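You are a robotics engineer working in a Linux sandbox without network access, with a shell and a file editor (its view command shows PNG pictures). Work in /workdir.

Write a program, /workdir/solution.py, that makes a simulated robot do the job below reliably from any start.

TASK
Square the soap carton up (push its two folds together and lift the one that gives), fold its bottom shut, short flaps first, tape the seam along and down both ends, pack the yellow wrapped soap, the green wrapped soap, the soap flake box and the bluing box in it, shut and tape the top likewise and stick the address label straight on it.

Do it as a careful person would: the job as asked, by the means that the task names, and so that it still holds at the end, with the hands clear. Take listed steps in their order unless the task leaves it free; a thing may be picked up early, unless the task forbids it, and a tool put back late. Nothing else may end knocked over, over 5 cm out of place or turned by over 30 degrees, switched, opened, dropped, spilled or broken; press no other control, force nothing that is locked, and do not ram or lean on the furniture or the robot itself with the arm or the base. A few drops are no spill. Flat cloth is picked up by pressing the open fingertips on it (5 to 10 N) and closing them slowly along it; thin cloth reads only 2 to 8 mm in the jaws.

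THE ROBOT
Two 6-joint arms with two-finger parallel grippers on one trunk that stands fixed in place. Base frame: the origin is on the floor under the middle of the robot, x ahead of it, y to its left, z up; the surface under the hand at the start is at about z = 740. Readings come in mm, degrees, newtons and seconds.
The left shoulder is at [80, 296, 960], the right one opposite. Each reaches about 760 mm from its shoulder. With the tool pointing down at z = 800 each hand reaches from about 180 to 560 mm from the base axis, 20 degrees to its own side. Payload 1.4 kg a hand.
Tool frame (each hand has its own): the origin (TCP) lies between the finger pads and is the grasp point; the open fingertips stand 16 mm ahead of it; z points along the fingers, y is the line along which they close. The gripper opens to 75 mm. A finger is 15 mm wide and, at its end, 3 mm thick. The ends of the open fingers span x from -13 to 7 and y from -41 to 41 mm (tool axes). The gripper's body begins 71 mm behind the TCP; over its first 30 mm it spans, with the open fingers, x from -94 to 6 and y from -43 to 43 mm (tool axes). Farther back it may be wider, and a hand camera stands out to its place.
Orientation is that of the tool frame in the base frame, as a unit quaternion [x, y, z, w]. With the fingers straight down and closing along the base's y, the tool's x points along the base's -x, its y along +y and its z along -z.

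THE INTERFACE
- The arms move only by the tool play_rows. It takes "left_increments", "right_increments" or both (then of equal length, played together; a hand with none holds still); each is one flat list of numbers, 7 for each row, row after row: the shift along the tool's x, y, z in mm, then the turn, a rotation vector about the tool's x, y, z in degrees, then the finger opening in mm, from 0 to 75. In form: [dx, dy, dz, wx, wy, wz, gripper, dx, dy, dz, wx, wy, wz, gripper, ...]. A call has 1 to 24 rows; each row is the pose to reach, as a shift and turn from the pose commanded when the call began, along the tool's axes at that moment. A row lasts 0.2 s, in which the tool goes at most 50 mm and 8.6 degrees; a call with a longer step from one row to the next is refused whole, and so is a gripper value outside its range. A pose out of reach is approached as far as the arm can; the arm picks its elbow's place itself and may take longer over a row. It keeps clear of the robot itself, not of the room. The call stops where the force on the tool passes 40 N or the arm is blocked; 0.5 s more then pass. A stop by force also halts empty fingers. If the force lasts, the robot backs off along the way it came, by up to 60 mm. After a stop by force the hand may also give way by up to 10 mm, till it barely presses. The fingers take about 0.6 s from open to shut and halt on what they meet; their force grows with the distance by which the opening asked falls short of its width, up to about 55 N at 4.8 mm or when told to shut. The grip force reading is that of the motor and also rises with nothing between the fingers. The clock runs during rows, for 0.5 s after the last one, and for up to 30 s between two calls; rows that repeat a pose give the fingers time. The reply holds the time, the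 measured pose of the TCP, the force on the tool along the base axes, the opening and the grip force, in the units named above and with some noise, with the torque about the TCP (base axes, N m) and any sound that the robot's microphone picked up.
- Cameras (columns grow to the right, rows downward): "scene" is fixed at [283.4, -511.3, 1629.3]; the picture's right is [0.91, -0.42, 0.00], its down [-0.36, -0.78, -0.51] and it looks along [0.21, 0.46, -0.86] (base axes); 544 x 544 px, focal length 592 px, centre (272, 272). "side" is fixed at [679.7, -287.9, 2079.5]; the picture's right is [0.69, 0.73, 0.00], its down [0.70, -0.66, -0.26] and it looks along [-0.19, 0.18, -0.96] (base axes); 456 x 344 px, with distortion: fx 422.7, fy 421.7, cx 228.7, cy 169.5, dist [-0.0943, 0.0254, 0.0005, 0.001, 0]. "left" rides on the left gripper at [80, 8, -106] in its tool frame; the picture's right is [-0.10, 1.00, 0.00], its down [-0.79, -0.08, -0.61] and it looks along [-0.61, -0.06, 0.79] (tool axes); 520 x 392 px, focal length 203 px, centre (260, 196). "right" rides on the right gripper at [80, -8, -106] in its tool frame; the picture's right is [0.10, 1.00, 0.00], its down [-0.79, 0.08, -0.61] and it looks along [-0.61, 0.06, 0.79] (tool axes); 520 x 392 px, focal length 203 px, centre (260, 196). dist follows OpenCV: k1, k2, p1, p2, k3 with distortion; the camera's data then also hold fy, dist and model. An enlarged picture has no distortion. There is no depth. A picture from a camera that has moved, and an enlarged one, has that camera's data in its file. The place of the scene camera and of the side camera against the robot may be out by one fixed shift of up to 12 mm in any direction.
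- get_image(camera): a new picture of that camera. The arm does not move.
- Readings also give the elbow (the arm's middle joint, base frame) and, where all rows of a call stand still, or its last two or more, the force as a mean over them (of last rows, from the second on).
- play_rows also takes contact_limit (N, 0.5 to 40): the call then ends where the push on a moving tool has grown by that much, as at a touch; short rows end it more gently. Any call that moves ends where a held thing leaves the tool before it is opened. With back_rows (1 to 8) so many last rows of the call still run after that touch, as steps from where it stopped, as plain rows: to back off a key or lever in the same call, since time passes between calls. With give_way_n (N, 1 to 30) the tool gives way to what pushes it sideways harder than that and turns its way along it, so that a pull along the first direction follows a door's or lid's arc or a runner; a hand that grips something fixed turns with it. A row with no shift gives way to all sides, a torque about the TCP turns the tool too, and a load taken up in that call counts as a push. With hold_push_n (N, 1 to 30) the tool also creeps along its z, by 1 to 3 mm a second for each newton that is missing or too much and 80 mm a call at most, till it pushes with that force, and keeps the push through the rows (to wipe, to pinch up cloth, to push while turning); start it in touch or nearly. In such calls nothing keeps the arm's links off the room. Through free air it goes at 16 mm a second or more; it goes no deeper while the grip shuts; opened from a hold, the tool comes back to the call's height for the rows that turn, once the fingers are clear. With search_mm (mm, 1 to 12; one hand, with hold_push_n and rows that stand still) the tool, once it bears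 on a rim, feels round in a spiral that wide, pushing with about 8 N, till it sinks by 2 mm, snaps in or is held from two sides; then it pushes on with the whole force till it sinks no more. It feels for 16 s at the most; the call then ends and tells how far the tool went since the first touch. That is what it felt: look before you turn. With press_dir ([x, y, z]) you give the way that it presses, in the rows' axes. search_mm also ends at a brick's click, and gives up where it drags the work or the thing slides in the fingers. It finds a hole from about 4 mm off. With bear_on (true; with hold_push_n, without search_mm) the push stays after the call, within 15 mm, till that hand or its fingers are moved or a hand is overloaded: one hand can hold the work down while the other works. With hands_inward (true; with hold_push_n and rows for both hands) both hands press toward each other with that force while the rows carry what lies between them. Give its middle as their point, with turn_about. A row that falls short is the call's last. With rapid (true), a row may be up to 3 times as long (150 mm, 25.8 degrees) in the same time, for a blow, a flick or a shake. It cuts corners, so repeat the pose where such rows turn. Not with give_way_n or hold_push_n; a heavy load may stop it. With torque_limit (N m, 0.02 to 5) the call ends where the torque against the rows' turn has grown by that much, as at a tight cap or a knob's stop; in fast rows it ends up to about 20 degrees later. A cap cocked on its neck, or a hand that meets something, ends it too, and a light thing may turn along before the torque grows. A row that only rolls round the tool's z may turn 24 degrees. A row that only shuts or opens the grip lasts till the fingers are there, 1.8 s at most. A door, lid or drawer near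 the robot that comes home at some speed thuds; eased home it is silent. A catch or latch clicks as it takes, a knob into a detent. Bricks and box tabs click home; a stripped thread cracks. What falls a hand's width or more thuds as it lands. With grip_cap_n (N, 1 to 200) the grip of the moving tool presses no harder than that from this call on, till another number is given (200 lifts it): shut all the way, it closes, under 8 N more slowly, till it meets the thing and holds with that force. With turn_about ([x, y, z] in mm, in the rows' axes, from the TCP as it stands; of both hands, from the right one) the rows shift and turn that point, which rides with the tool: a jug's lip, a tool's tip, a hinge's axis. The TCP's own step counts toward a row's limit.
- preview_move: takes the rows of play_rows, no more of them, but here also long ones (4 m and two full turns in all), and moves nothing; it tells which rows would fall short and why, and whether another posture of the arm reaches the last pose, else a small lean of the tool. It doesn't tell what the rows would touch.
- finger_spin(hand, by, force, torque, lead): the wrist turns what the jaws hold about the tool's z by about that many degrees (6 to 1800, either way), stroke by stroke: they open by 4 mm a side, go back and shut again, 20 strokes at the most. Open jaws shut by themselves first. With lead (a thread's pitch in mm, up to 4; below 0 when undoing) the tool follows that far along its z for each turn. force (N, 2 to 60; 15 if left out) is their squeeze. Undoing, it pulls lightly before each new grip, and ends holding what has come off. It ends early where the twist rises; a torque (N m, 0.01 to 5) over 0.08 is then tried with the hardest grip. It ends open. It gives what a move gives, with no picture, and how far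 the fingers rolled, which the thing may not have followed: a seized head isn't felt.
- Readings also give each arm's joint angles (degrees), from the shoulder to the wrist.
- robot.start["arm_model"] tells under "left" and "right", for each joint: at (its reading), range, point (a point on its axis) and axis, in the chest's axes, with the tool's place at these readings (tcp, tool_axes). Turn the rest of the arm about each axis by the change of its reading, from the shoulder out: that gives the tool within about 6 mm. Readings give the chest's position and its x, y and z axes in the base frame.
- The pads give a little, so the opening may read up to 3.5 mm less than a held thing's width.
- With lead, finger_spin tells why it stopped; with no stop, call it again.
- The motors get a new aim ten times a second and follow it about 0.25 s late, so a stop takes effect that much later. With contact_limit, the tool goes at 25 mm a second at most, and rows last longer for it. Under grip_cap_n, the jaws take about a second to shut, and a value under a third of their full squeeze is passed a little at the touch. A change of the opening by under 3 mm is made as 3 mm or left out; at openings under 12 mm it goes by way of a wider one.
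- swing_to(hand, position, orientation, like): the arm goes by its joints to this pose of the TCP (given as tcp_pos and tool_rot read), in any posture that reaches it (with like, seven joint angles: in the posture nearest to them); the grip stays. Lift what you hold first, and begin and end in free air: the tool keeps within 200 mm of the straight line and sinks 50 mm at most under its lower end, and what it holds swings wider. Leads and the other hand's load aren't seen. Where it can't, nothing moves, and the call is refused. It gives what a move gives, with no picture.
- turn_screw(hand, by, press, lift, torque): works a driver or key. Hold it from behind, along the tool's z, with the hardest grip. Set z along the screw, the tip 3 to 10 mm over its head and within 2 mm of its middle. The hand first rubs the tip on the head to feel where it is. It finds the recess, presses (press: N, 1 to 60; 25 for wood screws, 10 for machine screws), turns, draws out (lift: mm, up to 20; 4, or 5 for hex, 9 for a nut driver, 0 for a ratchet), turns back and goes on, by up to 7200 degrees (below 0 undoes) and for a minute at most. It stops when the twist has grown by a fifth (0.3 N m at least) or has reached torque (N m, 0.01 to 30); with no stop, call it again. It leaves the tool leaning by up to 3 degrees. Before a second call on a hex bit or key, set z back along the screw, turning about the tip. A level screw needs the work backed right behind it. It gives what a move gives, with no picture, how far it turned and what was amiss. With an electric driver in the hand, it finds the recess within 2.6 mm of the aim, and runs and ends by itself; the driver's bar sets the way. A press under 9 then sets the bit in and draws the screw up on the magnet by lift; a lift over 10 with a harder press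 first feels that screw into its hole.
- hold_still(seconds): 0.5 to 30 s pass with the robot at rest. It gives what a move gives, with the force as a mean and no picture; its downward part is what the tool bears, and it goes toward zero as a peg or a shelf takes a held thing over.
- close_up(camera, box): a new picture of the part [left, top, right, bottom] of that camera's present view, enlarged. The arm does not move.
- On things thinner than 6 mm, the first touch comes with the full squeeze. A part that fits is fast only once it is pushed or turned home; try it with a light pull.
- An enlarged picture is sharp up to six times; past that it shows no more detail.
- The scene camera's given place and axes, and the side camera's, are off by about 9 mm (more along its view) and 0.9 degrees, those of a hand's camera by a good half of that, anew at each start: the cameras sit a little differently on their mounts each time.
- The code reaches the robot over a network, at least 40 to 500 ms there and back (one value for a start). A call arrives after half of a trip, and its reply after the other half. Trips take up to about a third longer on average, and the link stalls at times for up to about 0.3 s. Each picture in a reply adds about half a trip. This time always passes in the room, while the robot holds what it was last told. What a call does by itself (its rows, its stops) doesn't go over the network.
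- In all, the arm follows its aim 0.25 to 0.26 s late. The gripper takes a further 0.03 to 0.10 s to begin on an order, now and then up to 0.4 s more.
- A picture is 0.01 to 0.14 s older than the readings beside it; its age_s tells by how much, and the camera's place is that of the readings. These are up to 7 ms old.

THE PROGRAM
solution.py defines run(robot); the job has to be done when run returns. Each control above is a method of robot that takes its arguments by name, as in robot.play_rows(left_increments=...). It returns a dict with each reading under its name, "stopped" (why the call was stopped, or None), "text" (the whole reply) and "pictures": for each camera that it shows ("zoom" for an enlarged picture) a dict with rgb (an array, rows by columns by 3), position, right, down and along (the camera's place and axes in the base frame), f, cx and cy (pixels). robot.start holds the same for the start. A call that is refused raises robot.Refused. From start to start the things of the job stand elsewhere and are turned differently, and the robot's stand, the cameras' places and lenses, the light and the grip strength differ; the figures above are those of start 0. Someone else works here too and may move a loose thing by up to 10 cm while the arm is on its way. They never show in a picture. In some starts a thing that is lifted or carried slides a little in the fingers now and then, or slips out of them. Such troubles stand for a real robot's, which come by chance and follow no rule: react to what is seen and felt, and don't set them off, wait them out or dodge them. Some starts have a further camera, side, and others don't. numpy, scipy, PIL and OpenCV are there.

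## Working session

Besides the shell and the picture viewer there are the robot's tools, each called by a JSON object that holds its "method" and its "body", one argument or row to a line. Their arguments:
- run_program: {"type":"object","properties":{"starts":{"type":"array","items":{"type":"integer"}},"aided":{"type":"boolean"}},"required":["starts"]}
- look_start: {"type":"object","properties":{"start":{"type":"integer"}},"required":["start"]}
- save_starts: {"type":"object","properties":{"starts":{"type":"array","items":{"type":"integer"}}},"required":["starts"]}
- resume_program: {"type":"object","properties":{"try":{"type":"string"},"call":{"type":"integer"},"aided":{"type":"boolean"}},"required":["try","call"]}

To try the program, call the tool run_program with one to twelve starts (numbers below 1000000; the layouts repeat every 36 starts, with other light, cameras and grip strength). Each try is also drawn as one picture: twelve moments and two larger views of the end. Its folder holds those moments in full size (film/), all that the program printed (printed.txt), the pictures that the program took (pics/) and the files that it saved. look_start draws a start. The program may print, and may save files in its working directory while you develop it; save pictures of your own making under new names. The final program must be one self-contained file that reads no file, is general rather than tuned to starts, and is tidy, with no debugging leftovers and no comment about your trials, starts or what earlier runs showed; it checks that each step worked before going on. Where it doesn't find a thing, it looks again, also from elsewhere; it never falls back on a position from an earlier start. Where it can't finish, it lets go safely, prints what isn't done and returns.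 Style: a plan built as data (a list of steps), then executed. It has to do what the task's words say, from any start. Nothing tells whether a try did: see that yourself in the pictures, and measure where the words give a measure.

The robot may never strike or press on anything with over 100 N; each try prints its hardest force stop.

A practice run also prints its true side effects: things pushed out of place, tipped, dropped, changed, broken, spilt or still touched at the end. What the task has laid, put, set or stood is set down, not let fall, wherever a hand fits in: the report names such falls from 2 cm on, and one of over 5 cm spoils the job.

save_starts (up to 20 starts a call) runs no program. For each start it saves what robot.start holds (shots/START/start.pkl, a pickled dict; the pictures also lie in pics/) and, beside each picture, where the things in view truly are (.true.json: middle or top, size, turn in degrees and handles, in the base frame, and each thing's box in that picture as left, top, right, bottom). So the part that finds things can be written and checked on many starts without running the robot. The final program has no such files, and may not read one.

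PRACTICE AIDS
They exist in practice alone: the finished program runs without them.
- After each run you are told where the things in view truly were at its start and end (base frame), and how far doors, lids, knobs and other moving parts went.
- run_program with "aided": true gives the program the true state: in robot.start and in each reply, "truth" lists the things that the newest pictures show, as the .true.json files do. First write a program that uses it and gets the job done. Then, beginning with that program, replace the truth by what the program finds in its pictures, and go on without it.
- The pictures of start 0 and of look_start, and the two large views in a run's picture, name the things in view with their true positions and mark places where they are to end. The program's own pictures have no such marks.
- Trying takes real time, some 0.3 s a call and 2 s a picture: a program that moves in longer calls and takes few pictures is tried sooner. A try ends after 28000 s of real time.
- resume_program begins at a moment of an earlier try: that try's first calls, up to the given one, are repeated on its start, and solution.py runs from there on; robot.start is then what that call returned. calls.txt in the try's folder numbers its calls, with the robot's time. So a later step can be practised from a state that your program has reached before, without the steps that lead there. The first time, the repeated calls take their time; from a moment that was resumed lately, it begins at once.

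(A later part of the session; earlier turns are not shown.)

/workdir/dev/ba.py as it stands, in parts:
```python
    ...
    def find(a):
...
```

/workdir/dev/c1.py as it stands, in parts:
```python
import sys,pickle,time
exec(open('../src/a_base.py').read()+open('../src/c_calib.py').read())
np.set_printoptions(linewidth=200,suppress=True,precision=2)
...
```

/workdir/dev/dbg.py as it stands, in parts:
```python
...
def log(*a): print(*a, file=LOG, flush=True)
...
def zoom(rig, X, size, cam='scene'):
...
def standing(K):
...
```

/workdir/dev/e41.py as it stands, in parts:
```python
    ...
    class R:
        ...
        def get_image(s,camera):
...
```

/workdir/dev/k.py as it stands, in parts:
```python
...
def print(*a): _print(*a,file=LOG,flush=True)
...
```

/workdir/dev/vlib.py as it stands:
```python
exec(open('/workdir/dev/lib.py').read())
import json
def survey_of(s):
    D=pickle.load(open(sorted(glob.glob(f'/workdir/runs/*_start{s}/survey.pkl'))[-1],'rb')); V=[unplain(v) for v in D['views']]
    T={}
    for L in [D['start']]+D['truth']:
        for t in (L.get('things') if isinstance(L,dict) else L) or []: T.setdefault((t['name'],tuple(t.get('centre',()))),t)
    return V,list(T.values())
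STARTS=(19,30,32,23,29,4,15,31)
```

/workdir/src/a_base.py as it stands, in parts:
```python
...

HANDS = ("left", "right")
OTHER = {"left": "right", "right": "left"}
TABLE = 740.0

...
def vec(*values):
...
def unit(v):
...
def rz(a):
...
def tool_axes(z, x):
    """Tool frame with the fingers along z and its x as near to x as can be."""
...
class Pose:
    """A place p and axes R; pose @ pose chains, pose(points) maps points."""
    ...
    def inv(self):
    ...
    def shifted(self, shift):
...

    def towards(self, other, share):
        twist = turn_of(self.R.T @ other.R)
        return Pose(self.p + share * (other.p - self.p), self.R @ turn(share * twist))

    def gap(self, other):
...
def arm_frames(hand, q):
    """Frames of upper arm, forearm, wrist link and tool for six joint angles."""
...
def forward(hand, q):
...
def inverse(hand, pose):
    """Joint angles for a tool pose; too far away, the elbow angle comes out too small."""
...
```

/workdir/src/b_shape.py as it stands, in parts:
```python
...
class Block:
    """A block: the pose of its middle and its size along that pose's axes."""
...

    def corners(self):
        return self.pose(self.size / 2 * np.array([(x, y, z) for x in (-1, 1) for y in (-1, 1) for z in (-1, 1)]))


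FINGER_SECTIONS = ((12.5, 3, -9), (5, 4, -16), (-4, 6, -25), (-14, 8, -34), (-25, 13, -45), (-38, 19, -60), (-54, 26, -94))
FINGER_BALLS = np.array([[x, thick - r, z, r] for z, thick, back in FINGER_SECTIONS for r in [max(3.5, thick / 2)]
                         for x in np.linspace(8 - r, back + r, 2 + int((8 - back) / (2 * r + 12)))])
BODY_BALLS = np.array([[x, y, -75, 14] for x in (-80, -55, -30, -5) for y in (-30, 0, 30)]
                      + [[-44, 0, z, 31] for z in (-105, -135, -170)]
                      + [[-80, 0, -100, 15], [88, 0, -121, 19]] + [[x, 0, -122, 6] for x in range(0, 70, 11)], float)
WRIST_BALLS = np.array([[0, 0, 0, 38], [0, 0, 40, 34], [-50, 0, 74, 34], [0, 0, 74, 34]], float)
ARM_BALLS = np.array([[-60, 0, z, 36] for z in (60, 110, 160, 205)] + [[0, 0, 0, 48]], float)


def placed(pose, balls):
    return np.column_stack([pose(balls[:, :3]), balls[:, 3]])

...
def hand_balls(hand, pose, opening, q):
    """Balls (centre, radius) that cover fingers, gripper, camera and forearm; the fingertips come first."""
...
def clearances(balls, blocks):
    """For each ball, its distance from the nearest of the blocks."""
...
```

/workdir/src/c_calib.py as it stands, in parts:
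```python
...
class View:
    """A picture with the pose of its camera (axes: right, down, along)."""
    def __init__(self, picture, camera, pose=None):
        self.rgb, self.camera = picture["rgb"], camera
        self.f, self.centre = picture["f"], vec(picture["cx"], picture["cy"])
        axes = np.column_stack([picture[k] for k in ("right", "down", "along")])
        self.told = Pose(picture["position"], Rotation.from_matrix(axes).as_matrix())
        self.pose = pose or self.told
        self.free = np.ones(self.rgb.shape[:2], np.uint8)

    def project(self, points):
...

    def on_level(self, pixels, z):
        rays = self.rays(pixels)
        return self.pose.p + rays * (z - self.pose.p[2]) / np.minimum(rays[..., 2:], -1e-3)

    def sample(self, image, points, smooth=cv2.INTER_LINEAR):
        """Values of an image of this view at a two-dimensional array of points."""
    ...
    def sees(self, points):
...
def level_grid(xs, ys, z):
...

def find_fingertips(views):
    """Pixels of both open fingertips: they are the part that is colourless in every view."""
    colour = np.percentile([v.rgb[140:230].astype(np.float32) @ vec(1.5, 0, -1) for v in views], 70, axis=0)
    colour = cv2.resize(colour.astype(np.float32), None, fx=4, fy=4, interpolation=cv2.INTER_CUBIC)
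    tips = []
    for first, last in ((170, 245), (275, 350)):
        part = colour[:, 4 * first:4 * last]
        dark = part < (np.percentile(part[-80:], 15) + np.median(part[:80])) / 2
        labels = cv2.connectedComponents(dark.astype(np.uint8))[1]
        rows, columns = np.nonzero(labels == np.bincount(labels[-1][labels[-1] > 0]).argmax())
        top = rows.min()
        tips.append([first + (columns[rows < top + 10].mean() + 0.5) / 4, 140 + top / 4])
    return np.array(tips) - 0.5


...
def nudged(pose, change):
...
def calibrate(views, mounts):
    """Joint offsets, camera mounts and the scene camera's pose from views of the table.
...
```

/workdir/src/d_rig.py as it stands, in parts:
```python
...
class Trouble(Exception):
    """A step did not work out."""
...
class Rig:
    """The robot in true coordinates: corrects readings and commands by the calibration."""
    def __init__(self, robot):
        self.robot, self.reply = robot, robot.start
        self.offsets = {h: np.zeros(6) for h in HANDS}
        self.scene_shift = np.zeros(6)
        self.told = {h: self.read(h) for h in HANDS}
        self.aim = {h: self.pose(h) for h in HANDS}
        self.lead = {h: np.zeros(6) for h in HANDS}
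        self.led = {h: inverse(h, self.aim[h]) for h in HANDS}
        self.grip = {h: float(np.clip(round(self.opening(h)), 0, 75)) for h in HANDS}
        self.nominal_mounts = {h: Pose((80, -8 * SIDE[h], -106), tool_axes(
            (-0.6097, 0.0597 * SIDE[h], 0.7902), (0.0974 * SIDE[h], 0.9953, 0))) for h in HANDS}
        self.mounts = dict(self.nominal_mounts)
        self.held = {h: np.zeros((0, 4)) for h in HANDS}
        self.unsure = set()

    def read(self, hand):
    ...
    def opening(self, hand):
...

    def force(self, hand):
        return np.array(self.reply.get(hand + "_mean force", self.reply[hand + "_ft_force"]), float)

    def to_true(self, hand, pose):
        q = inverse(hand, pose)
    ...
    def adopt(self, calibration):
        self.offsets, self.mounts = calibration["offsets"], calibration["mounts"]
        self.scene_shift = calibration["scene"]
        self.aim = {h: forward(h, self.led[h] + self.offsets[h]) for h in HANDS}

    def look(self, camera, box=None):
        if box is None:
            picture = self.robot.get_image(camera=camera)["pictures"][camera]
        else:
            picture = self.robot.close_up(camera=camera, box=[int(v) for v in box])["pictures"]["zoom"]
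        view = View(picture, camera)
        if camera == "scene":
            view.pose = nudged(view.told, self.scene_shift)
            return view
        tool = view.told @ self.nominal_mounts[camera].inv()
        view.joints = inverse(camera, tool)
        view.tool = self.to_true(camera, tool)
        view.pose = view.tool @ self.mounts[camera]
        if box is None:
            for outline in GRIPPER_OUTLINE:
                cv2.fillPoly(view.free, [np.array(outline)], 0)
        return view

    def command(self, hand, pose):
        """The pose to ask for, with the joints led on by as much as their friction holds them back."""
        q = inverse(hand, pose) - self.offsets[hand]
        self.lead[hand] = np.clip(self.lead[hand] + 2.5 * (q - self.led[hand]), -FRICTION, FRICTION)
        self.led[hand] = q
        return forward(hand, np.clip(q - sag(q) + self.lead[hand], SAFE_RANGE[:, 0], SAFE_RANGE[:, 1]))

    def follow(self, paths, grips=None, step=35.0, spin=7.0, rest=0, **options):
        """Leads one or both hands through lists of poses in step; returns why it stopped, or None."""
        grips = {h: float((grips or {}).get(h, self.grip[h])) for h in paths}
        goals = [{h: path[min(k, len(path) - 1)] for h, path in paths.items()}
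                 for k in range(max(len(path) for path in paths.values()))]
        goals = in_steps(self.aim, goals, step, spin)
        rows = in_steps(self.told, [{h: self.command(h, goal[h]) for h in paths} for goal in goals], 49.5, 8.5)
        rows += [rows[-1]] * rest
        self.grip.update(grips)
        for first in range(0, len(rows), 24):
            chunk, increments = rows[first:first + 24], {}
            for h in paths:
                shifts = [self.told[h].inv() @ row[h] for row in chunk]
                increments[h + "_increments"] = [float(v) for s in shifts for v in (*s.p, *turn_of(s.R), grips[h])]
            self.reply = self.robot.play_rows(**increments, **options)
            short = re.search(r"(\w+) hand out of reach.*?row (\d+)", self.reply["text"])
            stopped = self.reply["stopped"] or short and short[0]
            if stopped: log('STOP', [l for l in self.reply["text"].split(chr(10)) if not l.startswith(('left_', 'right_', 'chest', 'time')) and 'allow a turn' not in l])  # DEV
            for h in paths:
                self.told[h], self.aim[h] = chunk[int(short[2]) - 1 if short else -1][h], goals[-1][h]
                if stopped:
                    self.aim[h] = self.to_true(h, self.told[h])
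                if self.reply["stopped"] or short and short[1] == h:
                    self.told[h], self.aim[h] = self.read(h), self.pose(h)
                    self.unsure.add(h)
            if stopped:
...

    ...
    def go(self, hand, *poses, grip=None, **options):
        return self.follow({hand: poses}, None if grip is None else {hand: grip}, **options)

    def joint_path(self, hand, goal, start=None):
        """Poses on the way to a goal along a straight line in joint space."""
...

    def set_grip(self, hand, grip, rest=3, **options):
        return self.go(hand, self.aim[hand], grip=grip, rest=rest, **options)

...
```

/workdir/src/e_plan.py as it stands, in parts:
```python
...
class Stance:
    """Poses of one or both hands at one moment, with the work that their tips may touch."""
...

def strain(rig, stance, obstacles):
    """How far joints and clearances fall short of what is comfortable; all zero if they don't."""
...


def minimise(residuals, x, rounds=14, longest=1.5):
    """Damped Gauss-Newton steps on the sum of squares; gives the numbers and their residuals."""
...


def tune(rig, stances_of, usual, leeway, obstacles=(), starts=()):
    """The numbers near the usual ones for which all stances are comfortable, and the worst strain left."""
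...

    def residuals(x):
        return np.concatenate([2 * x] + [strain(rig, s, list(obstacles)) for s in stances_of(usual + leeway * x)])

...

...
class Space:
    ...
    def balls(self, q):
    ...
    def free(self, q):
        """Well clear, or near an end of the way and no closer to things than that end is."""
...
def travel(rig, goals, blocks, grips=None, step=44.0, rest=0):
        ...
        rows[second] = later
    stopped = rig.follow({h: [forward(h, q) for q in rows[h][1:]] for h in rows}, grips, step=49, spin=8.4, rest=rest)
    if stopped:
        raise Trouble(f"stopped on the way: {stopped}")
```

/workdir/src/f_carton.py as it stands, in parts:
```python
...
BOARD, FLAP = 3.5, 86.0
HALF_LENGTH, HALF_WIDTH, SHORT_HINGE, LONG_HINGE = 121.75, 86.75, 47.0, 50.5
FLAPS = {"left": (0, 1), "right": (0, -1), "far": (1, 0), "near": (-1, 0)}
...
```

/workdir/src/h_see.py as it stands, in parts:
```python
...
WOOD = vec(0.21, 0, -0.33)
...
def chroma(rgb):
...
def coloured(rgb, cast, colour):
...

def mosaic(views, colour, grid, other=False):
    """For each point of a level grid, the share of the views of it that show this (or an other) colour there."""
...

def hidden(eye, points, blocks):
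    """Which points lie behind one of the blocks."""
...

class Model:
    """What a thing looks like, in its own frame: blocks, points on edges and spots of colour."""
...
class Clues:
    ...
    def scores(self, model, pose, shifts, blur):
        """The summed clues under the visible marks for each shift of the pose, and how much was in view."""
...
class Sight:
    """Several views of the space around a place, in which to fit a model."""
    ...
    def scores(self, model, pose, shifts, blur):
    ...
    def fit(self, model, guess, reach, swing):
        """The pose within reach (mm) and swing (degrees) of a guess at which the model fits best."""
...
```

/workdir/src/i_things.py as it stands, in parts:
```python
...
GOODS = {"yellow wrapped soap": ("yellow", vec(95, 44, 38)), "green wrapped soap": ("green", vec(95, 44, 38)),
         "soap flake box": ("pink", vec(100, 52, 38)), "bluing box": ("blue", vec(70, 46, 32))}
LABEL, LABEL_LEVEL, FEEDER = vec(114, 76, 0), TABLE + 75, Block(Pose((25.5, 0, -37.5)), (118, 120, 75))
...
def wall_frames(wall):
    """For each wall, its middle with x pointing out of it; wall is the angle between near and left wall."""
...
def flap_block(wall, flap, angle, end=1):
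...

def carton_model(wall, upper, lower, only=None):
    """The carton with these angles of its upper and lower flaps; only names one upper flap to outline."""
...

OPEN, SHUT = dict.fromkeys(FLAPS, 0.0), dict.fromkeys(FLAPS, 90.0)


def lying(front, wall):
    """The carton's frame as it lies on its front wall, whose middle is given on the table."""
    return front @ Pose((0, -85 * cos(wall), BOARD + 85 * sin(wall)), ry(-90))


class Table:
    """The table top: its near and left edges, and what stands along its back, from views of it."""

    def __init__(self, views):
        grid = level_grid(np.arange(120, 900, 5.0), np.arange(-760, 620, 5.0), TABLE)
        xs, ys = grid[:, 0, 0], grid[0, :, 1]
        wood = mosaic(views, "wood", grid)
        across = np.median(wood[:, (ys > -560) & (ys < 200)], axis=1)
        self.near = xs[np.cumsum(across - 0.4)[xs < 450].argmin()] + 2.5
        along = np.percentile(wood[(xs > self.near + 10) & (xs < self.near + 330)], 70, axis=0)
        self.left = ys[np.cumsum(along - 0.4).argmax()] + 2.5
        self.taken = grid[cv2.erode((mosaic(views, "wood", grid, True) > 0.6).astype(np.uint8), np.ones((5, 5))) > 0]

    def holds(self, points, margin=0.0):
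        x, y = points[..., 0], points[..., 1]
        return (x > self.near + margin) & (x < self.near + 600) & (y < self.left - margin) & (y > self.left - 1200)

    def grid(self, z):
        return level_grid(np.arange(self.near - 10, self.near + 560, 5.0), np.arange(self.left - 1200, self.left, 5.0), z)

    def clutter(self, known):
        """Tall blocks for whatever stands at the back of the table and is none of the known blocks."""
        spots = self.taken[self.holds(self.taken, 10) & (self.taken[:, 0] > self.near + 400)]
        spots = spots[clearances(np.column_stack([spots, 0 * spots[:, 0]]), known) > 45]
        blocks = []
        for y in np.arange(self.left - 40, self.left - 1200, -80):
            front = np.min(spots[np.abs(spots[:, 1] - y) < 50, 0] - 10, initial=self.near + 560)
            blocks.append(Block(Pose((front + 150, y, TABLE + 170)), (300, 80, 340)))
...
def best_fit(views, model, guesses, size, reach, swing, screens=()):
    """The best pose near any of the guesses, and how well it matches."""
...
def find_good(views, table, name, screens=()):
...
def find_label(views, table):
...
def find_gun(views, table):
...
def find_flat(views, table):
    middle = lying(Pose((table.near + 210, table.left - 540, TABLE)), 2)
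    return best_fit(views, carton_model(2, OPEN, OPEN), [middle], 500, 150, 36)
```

View /workdir/dev/t.png

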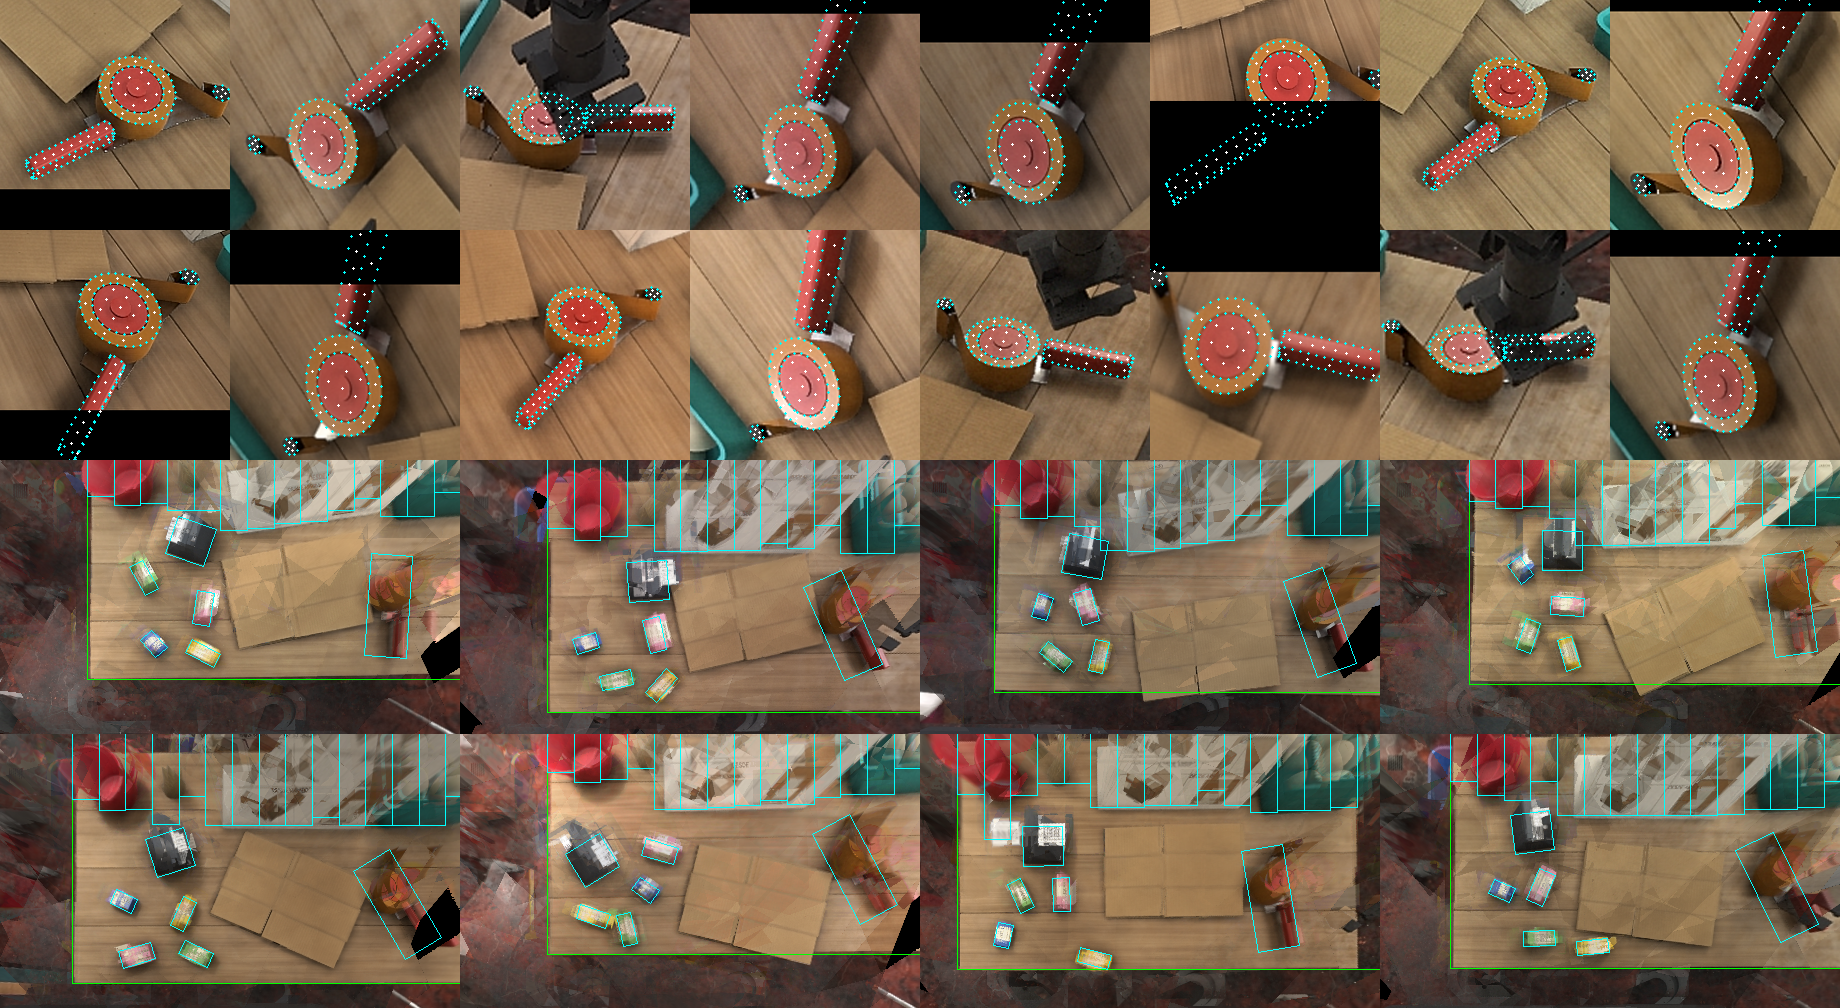

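```bash
cd /workdir
cat runs/050_start0/pics/$(ls runs/050_start0/pics | grep zoom.json | head -1); echo; cat runs/056_start0/pics/$(ls runs/056_start0/pics | grep zoom.json | head -1); echo; python3 -c "
from PIL import Image; import glob
print([Image.open(sorted(glob.glob(f'runs/{r}_start0/pics/*zoom.png'))[0]).size for r in ('050','056')])"; cut -c1-200 runs/050_start0/log.txt | tail -42 | grep -v BOX; tail -25 runs/050_start0/calls.txt | cut -c1-150 | tail -4; cat runs/056_start0/printed.txt | head; cat dev/e37.py
```

```text
{"position": [283.4, -511.3, 1629.3], "right": [0.9065, -0.4222, 0.0], "down": [-0.3643, -0.7822, -0.5053], "along": [0.2134, 0.4581, -0.8629], "f": 1464.1, "cx": 348.7, "cy": 286.8, "age_s": 0.039}
{"position": [332.0, -306.3, 1105.0], "right": [0.3883, 0.7564, 0.5264], "down": [0.681, -0.6204, 0.3891], "along": [0.6208, 0.2074, -0.756], "f": 421.7, "cx": 209.2, "cy": 406.5, "age_s": 0.04}
[(544, 544), (520, 392)]
   r t=175 p [ 379.9 -574.1  837.2] err [-0.5 -2.1  2.2] [-0.2  0.1 -0.1] F [ 1.  -0.6 -0.8] op 51.8 room 27 
CHECKPOINT s_long t=187.70
--- s_press
straddle [80.  38.2] 1.1160686735997845
   l t=200 p [ 371.9 -103.5  942.6] err [ 34.8 -45.6  70.5] [-13.2 -10.7  -0.4] F [-0.2  1.4 15.9] op 54.4 room 47 
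   r t=200 p [ 380.2 -574.5  837.7] err [-0.2 -2.5  2.7] [-0.3  0.  -0.1] F [ 1.  -0.7 -0.8] op 51.8 room 27 
CHECKPOINT s_press t=201.90
--- s_take
  GUN [427.3, -497.3, 769.0] 44.0 0
  at l t=216 p [ 371.9 -103.5  942.6] err [ 34.8 -45.6  70.5] [-13.2 -10.7  -0.4] F [ 0.3  1.2 14.7] op 54.4 room 47 
  at r t=216 p [ 412.6 -533.9  765.1] err [-1.1  0.5  1.8] [ 0.3 -0.2 -0.2] F [ 0.7 -2.4  0.7] op 51.8 room 19 
T [-177.3   34.5   -4.5] [-0.3  0.1  0.2]
ready roller [   2.  -164.9  -39.5] rise 86.1 mid [ 533.  -351.3 1033.4] true [528.9, -355.3, 1030.0] 91 F [ 2.6 -4.3 -3. ] box [ 0.3 -0.3  0. ] {'bbf': 90.0, 'fbf': 90.3, 'lbf': 90.1, 'rbf': 90.1} []
CHECKPOINT s_take t=229.70
--- s_first
wall roller [   1.1 -132.   -50. ] rise 86.5 F [ 1.4 -8.6 -3.3] ['heard: rip']
up roller [   2.4 -131.7  -21. ] rise 85.9 F [-1.1 -6.  -8.5] ['heard: rip']
over roller [ -6.5 -85.5  14.4] rise 93.4 F [-1.8  2.5 -7.6] ['heard: rip, rip']
back roller [   2.2 -109.9   21.8] rise 86.2 F [ 0.3 -1.2 -4. ] []
down roller [   4.2 -101.1   13. ] rise 87.5 F [ 1.9 -3.2  4.7] []
mid roller [  1.9 -22.6  12.8] rise 90.4 F [ 2.5 -3.5  2.6] ['heard: rip']
CHECKPOINT s_first t=245.80
--- s_second
hold [ 62.4  45.2  44.6 -58.6] 0.0
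  hold l t=254 p [451.5 -83.8 936.9] err [ -0.8 -12.5  56.9] [-8.8 -1.5 -2. ] F [ 1.9  0.3 10.3] op 0.0 room 20 
  hold r t=254 p [ 456.1 -224.9 1118.1] err [ 2.3 -0.9 10. ] [ 0.7 -1.5 -0.9] F [ 2.6 -1.9  1. ] op 21.8 room 43 
end roller [  0.9 109.6  12.9] rise 47.5 F [-2.6 -4.1 -1. ] ['heard: rip, rip, rip']
drop roller [ -4.7 149.3  -8.8] rise 44.1 F [-2.3 -3.2 -4.9] []
level roller [  1.7 142.2  -8.1] rise 42.7 F [ 1.4  1.6 -2.3] []
wall roller [ -2.2 130.1  -4.5] rise 40.7 F [ 1.3  7.5 -4.9] ['heard: rip']
down roller [ -1.5 131.1 -40.6] rise 41.0 F [-0.5  4.8 -1.1] ['heard: rip']
STOP ['right hand out of reach, approached as far as the arm can: row 8 (row 8: the arm would meet the other arm; short by 8.0 mm and 1.0 degrees)']
cut roller [  2.7 187.3  12.4] rise 50.3 F [ 0.8 -0.5 -6.1] ['right hand out of reach, approached as far as the arm can: row 8 (row 8: the arm would meet the other arm; short by 8.0 mm and 1.0 degrees
CHECKPOINT s_second t=274.20
142 271.9 s play_rows
143 272.2 s get_image
144 272.7 s close_up
145 274.2 s hold_still
def s_second(job): pass
def txt(rig): return [l for l in rig.reply['text'].split('\n') if not l.startswith(('left_', 'right_', 'chest')) and 'allow a turn' not in l]
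def sync(rig,h):
    P=rig.command(h,rig.pose(h))
    rig.reply=rig.robot.swing_to(hand=h,position=P.p.tolist(),orientation=Rotation.from_matrix(P.R).as_quat().tolist(),like=rig.reply[h+'_joint angles']); log('sync',txt(rig))
    rig.told[h]=P; rig.aim[h]=forward(h,rig.led[h]+rig.offsets[h])
def s_lay(job):
    rig=job.rig; box=job.box; A=lambda y,h,r,F=(0,0,0): gp(job,gun_at(box,y,h-3,r),F); blocks=carton_blocks(box,dict(far=90,near=90))
    rig.go('right',A(160,65,80),A(60,70,90),step=30); rl(job,'cut')
    rig.go('left',rig.aim['left'].shifted((0,0,70))); st(rig,'up')
    sync(rig,'left'); st(rig,'synced')
    lay_gun(job,blocks)
    travel(rig,{'left':forward('left',vec(12,8,100,62,90,10))},blocks); st(rig)
    # a row out of reach in the middle of a call
    rows=[[0,0,-z,0,0,0,0] for z in (40,80,120,160,120,80,40,0)]
    rig.reply=rig.robot.play_rows(left_increments=[float(v) for r in rows for v in r]); log(txt(rig)); st(rig,'mid')
    sync(rig,'left'); st(rig,'synced')
def s_flip2(job): flip2(job,standing(true_box(job.rig)[0]))
def run(robot): dev_run(robot,[s_second,s_lay,s_flip2])
```

```bash
cd /workdir && cp -r src src_old && python3 - <<'E'
p='src/b_shape.py'; s=open(p).read()
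s=s.replace('''    def corners(self):
        return self.pose(self.size / 2 * np.array([(x, y, z) for x in (-1, 1) for y in (-1, 1) for z in (-1, 1)]))
''','''    def corners(self):
        return self.pose(self.size / 2 * np.array([(x, y, z) for x in (-1, 1) for y in (-1, 1) for z in (-1, 1)]))

    def moved(self, pose):
        return Block(pose @ self.pose, self.size)

    def dots(self):
        """Balls without a radius, all over the block."""
        xs, ys, zs = (np.linspace(-s / 2, s / 2, 2 + int(s / 30)) for s in self.size)
        return placed(self.pose, np.array([(x, y, z, 0) for x in xs for y in ys for z in zs]))


def span(frame, xs, ys, zs):
    """The block between these bounds along the axes of a frame."""
    return Block(frame @ Pose(np.mean([xs, ys, zs], axis=1)), np.ptp([xs, ys, zs], axis=1))
''')
s=s.replace("[[0, 0, 0, 48]], float)\n","[[0, 0, 0, 48]], float)\nUPPER_BALLS = np.array([[0, 0, z, 46] for z in range(0, 264, 44)], float)\nNOTHING = np.zeros((0, 4))\n")
open(p,'w').write(s)

p='src/c_calib.py'; s=open(p).read()
s=s.replace('''        self.free = np.ones(self.rgb.shape[:2], np.uint8)
''','''        self.free, self.cast = np.ones(self.rgb.shape[:2], np.uint8), np.zeros(3)
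''')
s=s.replace('''    def on_level(self, pixels, z):
        rays = self.rays(pixels)
        return self.pose.p + rays * (z - self.pose.p[2]) / np.minimum(rays[..., 2:], -1e-3)
''','''    def mask_out(self, balls):
        """Marks the pixels in which these balls show as not free."""
        rows, columns = self.free.shape
        rays = self.rays(np.stack(np.meshgrid(np.arange(1.5, columns, 4), np.arange(1.5, rows, 4)), -1))
        offsets = balls[:, :3] - self.pose.p
        far, radius = np.linalg.norm(offsets, axis=1), balls[:, 3] + 6
        tangent = np.where(far > radius + 25, np.sqrt(np.abs(far ** 2 - radius ** 2)), np.inf)
        covered = (rays / np.linalg.norm(rays, axis=2, keepdims=True) @ offsets.T > tangent).any(2)
        covered = cv2.morphologyEx(covered.astype(np.uint8), cv2.MORPH_CLOSE, np.ones((5, 5)))
        self.free = 1 - cv2.resize(covered, (columns, rows), interpolation=cv2.INTER_NEAREST)
''')
a=s.index("GRIPPER_OUTLINE"); b=s.index("\n\ndef find_fingertips"); s=s[:a]+s[b:]
open(p,'w').write(s)

p='src/d_rig.py'; s=open(p).read()
s=s.replace('''        self.held = {h: np.zeros((0, 4)) for h in HANDS}
        self.unsure = set()
''','''        self.scene = View(robot.start["pictures"]["scene"], "scene")
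        self.casts = dict.fromkeys(CAMERAS, np.zeros(3))
        self.held, self.unsure, self.heard = dict.fromkeys(HANDS, NOTHING), set(), []
''').replace("        self.scene_shift = np.zeros(6)\n","")
s=s.replace('''        self.scene_shift = calibration["scene"]
''','''        self.scene.pose = nudged(self.scene.told, calibration["scene"])
''')
s=s.replace('''    def force(self, hand):
        return np.array(self.reply.get(hand + "_mean force", self.reply[hand + "_ft_force"]), float)

''','')
a=s.index("    def look(self"); b=s.index("    def command(self")
s=s[:a]+'''    def balls(self, hand):
        """Balls that cover the whole arm as it stands, with what it holds."""
        pose = self.pose(hand)
        q = inverse(hand, pose)
        return np.vstack([hand_balls(hand, pose, round(self.opening(hand)), q),
                          placed(arm_frames(hand, q)[0], UPPER_BALLS), placed(pose, self.held[hand])])

    def look(self, camera, box=None):
        if box is None:
            picture = self.robot.get_image(camera=camera)["pictures"][camera]
        else:
            picture = self.robot.close_up(camera=camera, box=[int(v) for v in box])["pictures"]["zoom"]
        view = View(picture, camera, self.scene.pose)
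        if camera in HANDS:
            tool = view.told @ self.nominal_mounts[camera].inv()
            view.joints = inverse(camera, tool)
            view.pose = self.to_true(camera, tool) @ self.mounts[camera]
        view.cast = self.casts[camera]
        view.mask_out(np.vstack([self.balls(h) for h in HANDS]))
        return view

    def look_at(self, place, size, cameras=CAMERAS):
        """Views of the space this wide around a place, from those of the cameras that have it before them."""
        views = []
        for camera in cameras:
            if camera in HANDS:
                pose, f, frame = self.pose(camera) @ self.mounts[camera], 203, vec(520, 392)
            else:
                pose, f, frame = self.scene.pose, self.scene.f, 2 * self.scene.centre
            local = pose.inv()(place)
            depth = max(local[2], 1)
            middle, half = frame / 2 + f * local[:2] / depth, frame / frame[1] * f * size / 2 / depth
            if local[2] > 40 and (np.abs(middle - frame / 2) < frame / 2 + 0.4 * half).all():
                low = np.clip(middle - half, 0, frame - 2 * half)
                views.append(self.look(camera, (*low, *low + 2 * half) if half[1] < 0.4 * frame[1] else None))
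        return views

'''+s[b:]
s=s.replace('''rest=0, **options):
        """Leads one or both hands through lists of poses in step; returns why it stopped, or None."""''','''rest=0, may_stop=False, **options):
        """Leads one or both hands through lists of poses in step."""''')
s=s.replace('''            short = re.search(''','''            self.heard += re.findall(r"\\w+", " ".join(re.findall(r"heard: (.*)", self.reply["text"])))
            short = re.search(''')
s=s.replace('''            if stopped:
                return stopped
        return None
''','''            if stopped and may_stop:
                return
            if stopped:
                raise Trouble(f"stopped: {stopped}")

    def both(self, pairs, **options):
        """Leads both hands through a list of poses by hand."""
        self.follow({h: [pair[h] for pair in pairs] for h in HANDS}, **options)

    def wait(self, seconds):
        self.reply = self.robot.hold_still(seconds=seconds)
''')
s=s.replace("        return self.follow({hand: poses}","        self.follow({hand: poses}").replace("        return self.go(hand, self.aim[hand], grip=grip","        self.go(hand, self.aim[hand], grip=grip")
a=s.index("    def joint_path"); b=s.index("    def set_grip"); s=s[:a]+s[b:]
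s=s[:s.index("\n\nSURVEY")]
open(p,'w').write(s)
p='src/a_base.py'; s=open(p).read()
s=s.replace('HANDS = ("left", "right")\n','HANDS = ("left", "right")\nCAMERAS = ("scene", *HANDS)\n')
s=s.replace('''    def towards(self''','''    def backed(self, distance):
        return self.shifted(-distance * self.R[:, 2])

    def towards(self''')
open(p,'w').write(s)
p='src/e_plan.py'; s=open(p).read()
s=s.replace('''    stopped = rig.follow({h: [forward(h, q) for q in rows[h][1:]] for h in rows}, grips, step=49, spin=8.4, rest=rest)
    if stopped:
        raise Trouble(f"stopped on the way: {stopped}")
''','''    rig.follow({h: [forward(h, q) for q in rows[h][1:]] for h in rows}, grips, step=49, spin=8.4, rest=rest)
''')
s=s.replace("def strain(rig, stance, obstacles):","def strain(stance, obstacles):").replace("def tune(rig, stances_of","def tune(stances_of").replace("strain(rig, s, list(obstacles))","strain(s, list(obstacles))")
s=s.replace('''def minimise(''','''def worst(stances, obstacles):
    return max(strain(stance, obstacles).max() for stance in stances)


def minimise(''')
open(p,'w').write(s)
p='src/h_see.py'; s=open(p).read()
a=s.index("def mosaic"); b=s.index("def hidden"); s=s[:a]+s[b:]
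s=s.replace('''class Model:''','''def mosaic(views, colour, grid, screens=(), other=False):
    """For each point of a level grid, the share of the views of it that show this (or an other) colour there."""
    seen = [v.sees(grid) for v in views]
    if screens:
        seen = [s & ~hidden(v.pose.p, grid.reshape(-1, 3), screens).reshape(s.shape) for v, s in zip(views, seen)]
    shown = [s * np.abs(other - v.sample(coloured(v.rgb, v.cast, colour), grid)) for v, s in zip(views, seen)]
    return (np.sum(shown, 0) / (np.sum(seen, 0) + 0.3)).astype(np.float32)


class Model:''')
open(p,'w').write(s)
p='src/i_things.py'; s=open(p).read()
s=s.replace('''        self.taken = grid[cv2.erode((mosaic(views, "wood", grid, True) > 0.6).astype(np.uint8), np.ones((5, 5))) > 0]
''','')
s=s.replace('''    def grid(self, z):
        return level_grid(np.arange(self.near - 10, self.near + 560, 5.0), np.arange(self.left - 1200, self.left, 5.0), z)
''','''    def grid(self, z, start=-10, step=5.0):
        return level_grid(self.near + np.arange(start, 580, step), self.left + np.arange(-1200, 0, step), z)
''')
s=s.replace('''    def clutter(self, known):''','''    def clutter(self, views, known):''').replace('''        spots = self.taken[self.holds(self.taken, 10) & (self.taken[:, 0] > self.near + 400)]
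        spots = spots[clearances(np.column_stack([spots, 0 * spots[:, 0]]), known) > 45]
''','''        grid = self.grid(TABLE, 400, 8.0)
        taken = mosaic(views, "wood", grid, [Block(b.pose, b.size + 20) for b in known], True) > 0.6
        spots = grid[cv2.erode(taken.astype(np.uint8), np.ones((3, 3))) > 0]
        spots = spots[clearances(np.column_stack([spots, 0 * spots[:, 0]]), known) > 35]
''').replace("< 50, 0] - 10,","< 50, 0] - 8,")
a=s.index("def carton_model"); b=s.index("def lying")
s=s[:a]+'''OPEN, SHUT = dict.fromkeys(FLAPS, 0.0), dict.fromkeys(FLAPS, 90.0)


class Carton:
    """The carton's frame, the angle between its walls and the angles of its upper and lower flaps."""

    def __init__(self, pose, wall=90.0, upper=OPEN, lower=OPEN):
        self.pose, self.wall, self.upper, self.lower = pose, wall, dict(upper), dict(lower)

    def panels(self):
        walls = [Block(frame, (BOARD, 240, 2 * LONG_HINGE) if FLAPS[f][0] else (BOARD, 170, 2 * SHORT_HINGE))
                 for f, frame in wall_frames(self.wall).items()]
        return walls + [flap_block(self.wall, f, angles[f], end)
                        for end, angles in ((1, self.upper), (-1, self.lower)) for f in FLAPS]

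    def blocks(self):
        return [panel.moved(self.pose) for panel in self.panels()]

    def model(self):
        return Model(self.panels(), 24)

    def flap_model(self, flap, angle):
        """The carton with one upper flap set to an angle, and only that flap outlined."""
        panels = Carton(self.pose, self.wall, {**self.upper, flap: angle}, self.lower).panels()
        return Model(panels, 12, [flap_block(self.wall, flap, angle)])

    def front(self):
        """While it lies on its front wall: the middle of that wall on the table, x toward the top flaps."""
        return self.pose @ lying(Pose(), self.wall).inv()


'''+s[b:]
s=s.replace("carton_model(2, OPEN, OPEN), [middle]","Carton(middle, 2).model(), [middle]")
s=s.replace('''def table_grid''','''def table_grid''')
s=s.replace('''class Table:''','''def standing(x, y, yaw, upright):
    """The carton's frame as it stands on its shut bottom, or else upside down on its open top flaps."""
    return Pose((x, y, TABLE + LONG_HINGE + (BOARD / 2 if upright else FLAP)), rz(yaw))


class Table:''')
open(p,'w').write(s)
E
cat > src/j_job.py <<'E'

# ---------------------------------------------------------------- what is known, and looking again

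SURVEY = {"left": [(12, 5, 104, 66, 90, 10), (12, 8, 100, 62, 112, -55), (40, -2, 108, 62, 116, -80),
                   (20, 22, 80, 48, 80, -75), (8, 8, 116, 42, 56, 40), (20, 18, 86, 76, 72, 85)],
          "right": [(6, 5, 104, 66, 90, 5), (-12, 8, 100, 62, 112, -62), (14, -2, 108, 62, 118, -100),
                    (20, 22, 80, 48, 80, -75), (8, 8, 116, 42, 56, 40), (20, 18, 86, 76, 72, 85)]}
GUN_BLOCKS = [span(Pose(), (-297, -160), (18, 42), (-29, 18)), span(Pose(), (-165, -52), (-5, 112), (-29, 29)),
              span(Pose(), (-60, 12), (-12, 35), (-29, 27))]
THING_MATCH, CARTON_MATCH = 0.4, 0.16


class Job:
    """The robot, and all that is known of the table and the things on it."""

    def __init__(self, robot):
        self.rig = Rig(robot)
        self.table = self.carton = self.gun = self.gun_home = self.feeder = None
        self.goods, self.packed, self.clutter = {}, {}, []
        self.square_at = self.drag_by = self.work = self.zone = None
        self.holding = {}

    def things(self):
        """Blocks for each of the loose things on the table."""
        things = {name: [Block(pose, GOODS[name][1])] for name, pose in self.goods.items()}
        if self.gun:
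            things["gun"] = [block.moved(self.gun) for block in GUN_BLOCKS]
        if self.feeder:
            things["feeder"] = [FEEDER.moved(self.feeder), Block(self.feeder, LABEL)]
        if self.carton:
            things["carton"] = self.carton.blocks()
        return things

    def obstacles(self, *without):
        return self.clutter + [b for name, blocks in self.things().items() if name not in without for b in blocks]

    def travel(self, goals, grips=None, **options):
        travel(self.rig, goals, self.obstacles(), grips, **options)


def look_round(job, postures=range(6)):
    """Views of the whole table from several postures of both arms."""
    views = []
    for k in postures:
        job.travel({h: forward(h, SURVEY[h][k]) for h in HANDS}, dict.fromkeys(HANDS, 75), rest=2)
        views += [job.rig.look(camera) for camera in (CAMERAS if k == 1 else HANDS)]
    return views


def sure(found, least, what):
    pose, match = found
    if match < least:
        raise Trouble(f"the {what} is not to be seen")
    return pose


def survey(job):
    """Calibrates arms and cameras by views of the table, and finds all things in them."""
    rig = job.rig
    views = look_round(job)
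    calibration = calibrate(views, rig.nominal_mounts)
    log('calibrated', calibration['good'], calibration['miss'])  # DEV
    if min(calibration["good"][h] for h in HANDS) < 150:
        raise Trouble("the cameras show too little of the table")
    rig.adopt(calibration)
    middle = level_grid(np.arange(330, 640, 10.0), np.arange(-450, 250, 10.0), TABLE)
    for camera in CAMERAS:
        tints = [chroma(v.sample(v.rgb, middle))[v.sees(middle)] for v in views if v.camera == camera]
        rig.casts[camera] = np.median(np.vstack(tints), axis=0) - WOOD
    for view in views:
        view.cast = rig.casts[view.camera]
    table = job.table = Table(views)
    job.goods = {name: sure(find_good(views, table, name), THING_MATCH, name) for name in GOODS}
    job.feeder = sure(find_label(views, table), THING_MATCH, "label")
    job.gun = job.gun_home = sure(find_gun(views, table), THING_MATCH - 0.1, "tape gun")
    job.carton = Carton(sure(find_flat(views, table), CARTON_MATCH, "carton"), 2.0)
    job.clutter = table.clutter(views, [b for blocks in job.things().values() for b in blocks])
    dev_survey(job, views)  # DEV


def stand_back(job, hands=HANDS):
    """Takes hands to where they look down on the carton from either side."""
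    target, goals = job.carton.pose.p, {}
    for hand in hands:
        def pose(x):
            fingers = unit(target + vec(0, 0, 30) - x[:3])
            return Pose(x[:3], tool_axes(fingers, (-1, 0, -1)) @ rz(x[3]))

        usual = (335, target[1] + 215, 1010, 0) if hand == "left" else (315, target[1] - 190, 1020, 0)
        x = tune(lambda x: [Stance({hand: pose(x)}, openings={hand: 75})], usual, (25, 25, 20, 20), job.obstacles())[0]
        goals[hand] = pose(x)
    job.travel(goals, rest=2)


def see_carton(job, *flaps, reach=16, swing=5, hands_busy=False):
    """Measures where the carton is and how the named upper flaps stand; gives how far it was off (mm)."""
    carton, before = job.carton, job.carton.pose
    for attempt in range(2):
        views = job.rig.look_at(before.p, 420 + 2 * reach + 150 * attempt)
        for far, turned in ((reach, swing), (112, 36)):
            sight = Sight(views, before.p, 230 + far, job.obstacles("carton")[len(job.clutter):])
            pose = sight.fit(carton.model(), before, far, turned)
            seen = Carton(pose, carton.wall, carton.upper, carton.lower)
            for flap in flaps:
                seen.upper[flap] = flap_angle(sight, seen, flap)
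            if flaps:
                seen.pose = sight.fit(seen.model(), pose, 6, 1)
            match = sight.match(seen.model(), seen.pose)
            dev_carton(job, views, seen, match, flaps)  # DEV
            if match > CARTON_MATCH:
                job.carton = seen
                return np.dot(before.gap(seen.pose), (1, 2.5))
        if hands_busy:
            break
        stand_back(job)
    raise Trouble("the carton is not to be seen as it should stand")


def flap_angle(sight, carton, flap):
    def score(angle, blur):
        return sight.scores(carton.flap_model(flap, angle), carton.pose, np.zeros((1, 3)), blur)[0]

    rough = max(np.arange(-15, 106, 3.0), key=lambda a: score(a, 2.1))
    return max(rough + np.arange(-2, 3.0), key=lambda a: score(a, 1.2))


def approach(job, plan, grips):
    """Takes hands to the start that plan() gives with its moves, again if the carton has moved meanwhile."""
    for _ in range(3):
        start, moves = plan()
        job.travel(start, grips, rest=1)
        if see_carton(job) < 7:
            return moves
    raise Trouble("the carton does not stay in place")


def see_again(job, model, guess, size, cameras, find, what):
    """A close look at a thing that should be at guess; if it is not, a search of the whole table."""
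    views = job.rig.look_at(guess.p, size + 120, cameras)
    screens = job.things()["carton"]
    pose, match = best_fit(views, model, [guess], size, 16, 16, screens)
    dev_thing(job, what, views, model, guess, pose, match)  # DEV
    if match > THING_MATCH:
        return pose
    pose, match = find([job.rig.look(camera) for camera in CAMERAS], job.table)
    log('   searched', what, pose.p, match)  # DEV
    if match > THING_MATCH:
        return pose
    if job.holding:
        raise Trouble(f"the {what} is not where it was")
    return sure(find(look_round(job, (1, 3, 5)), job.table), THING_MATCH - 0.1, what)
E
```

```text
(no output)
```

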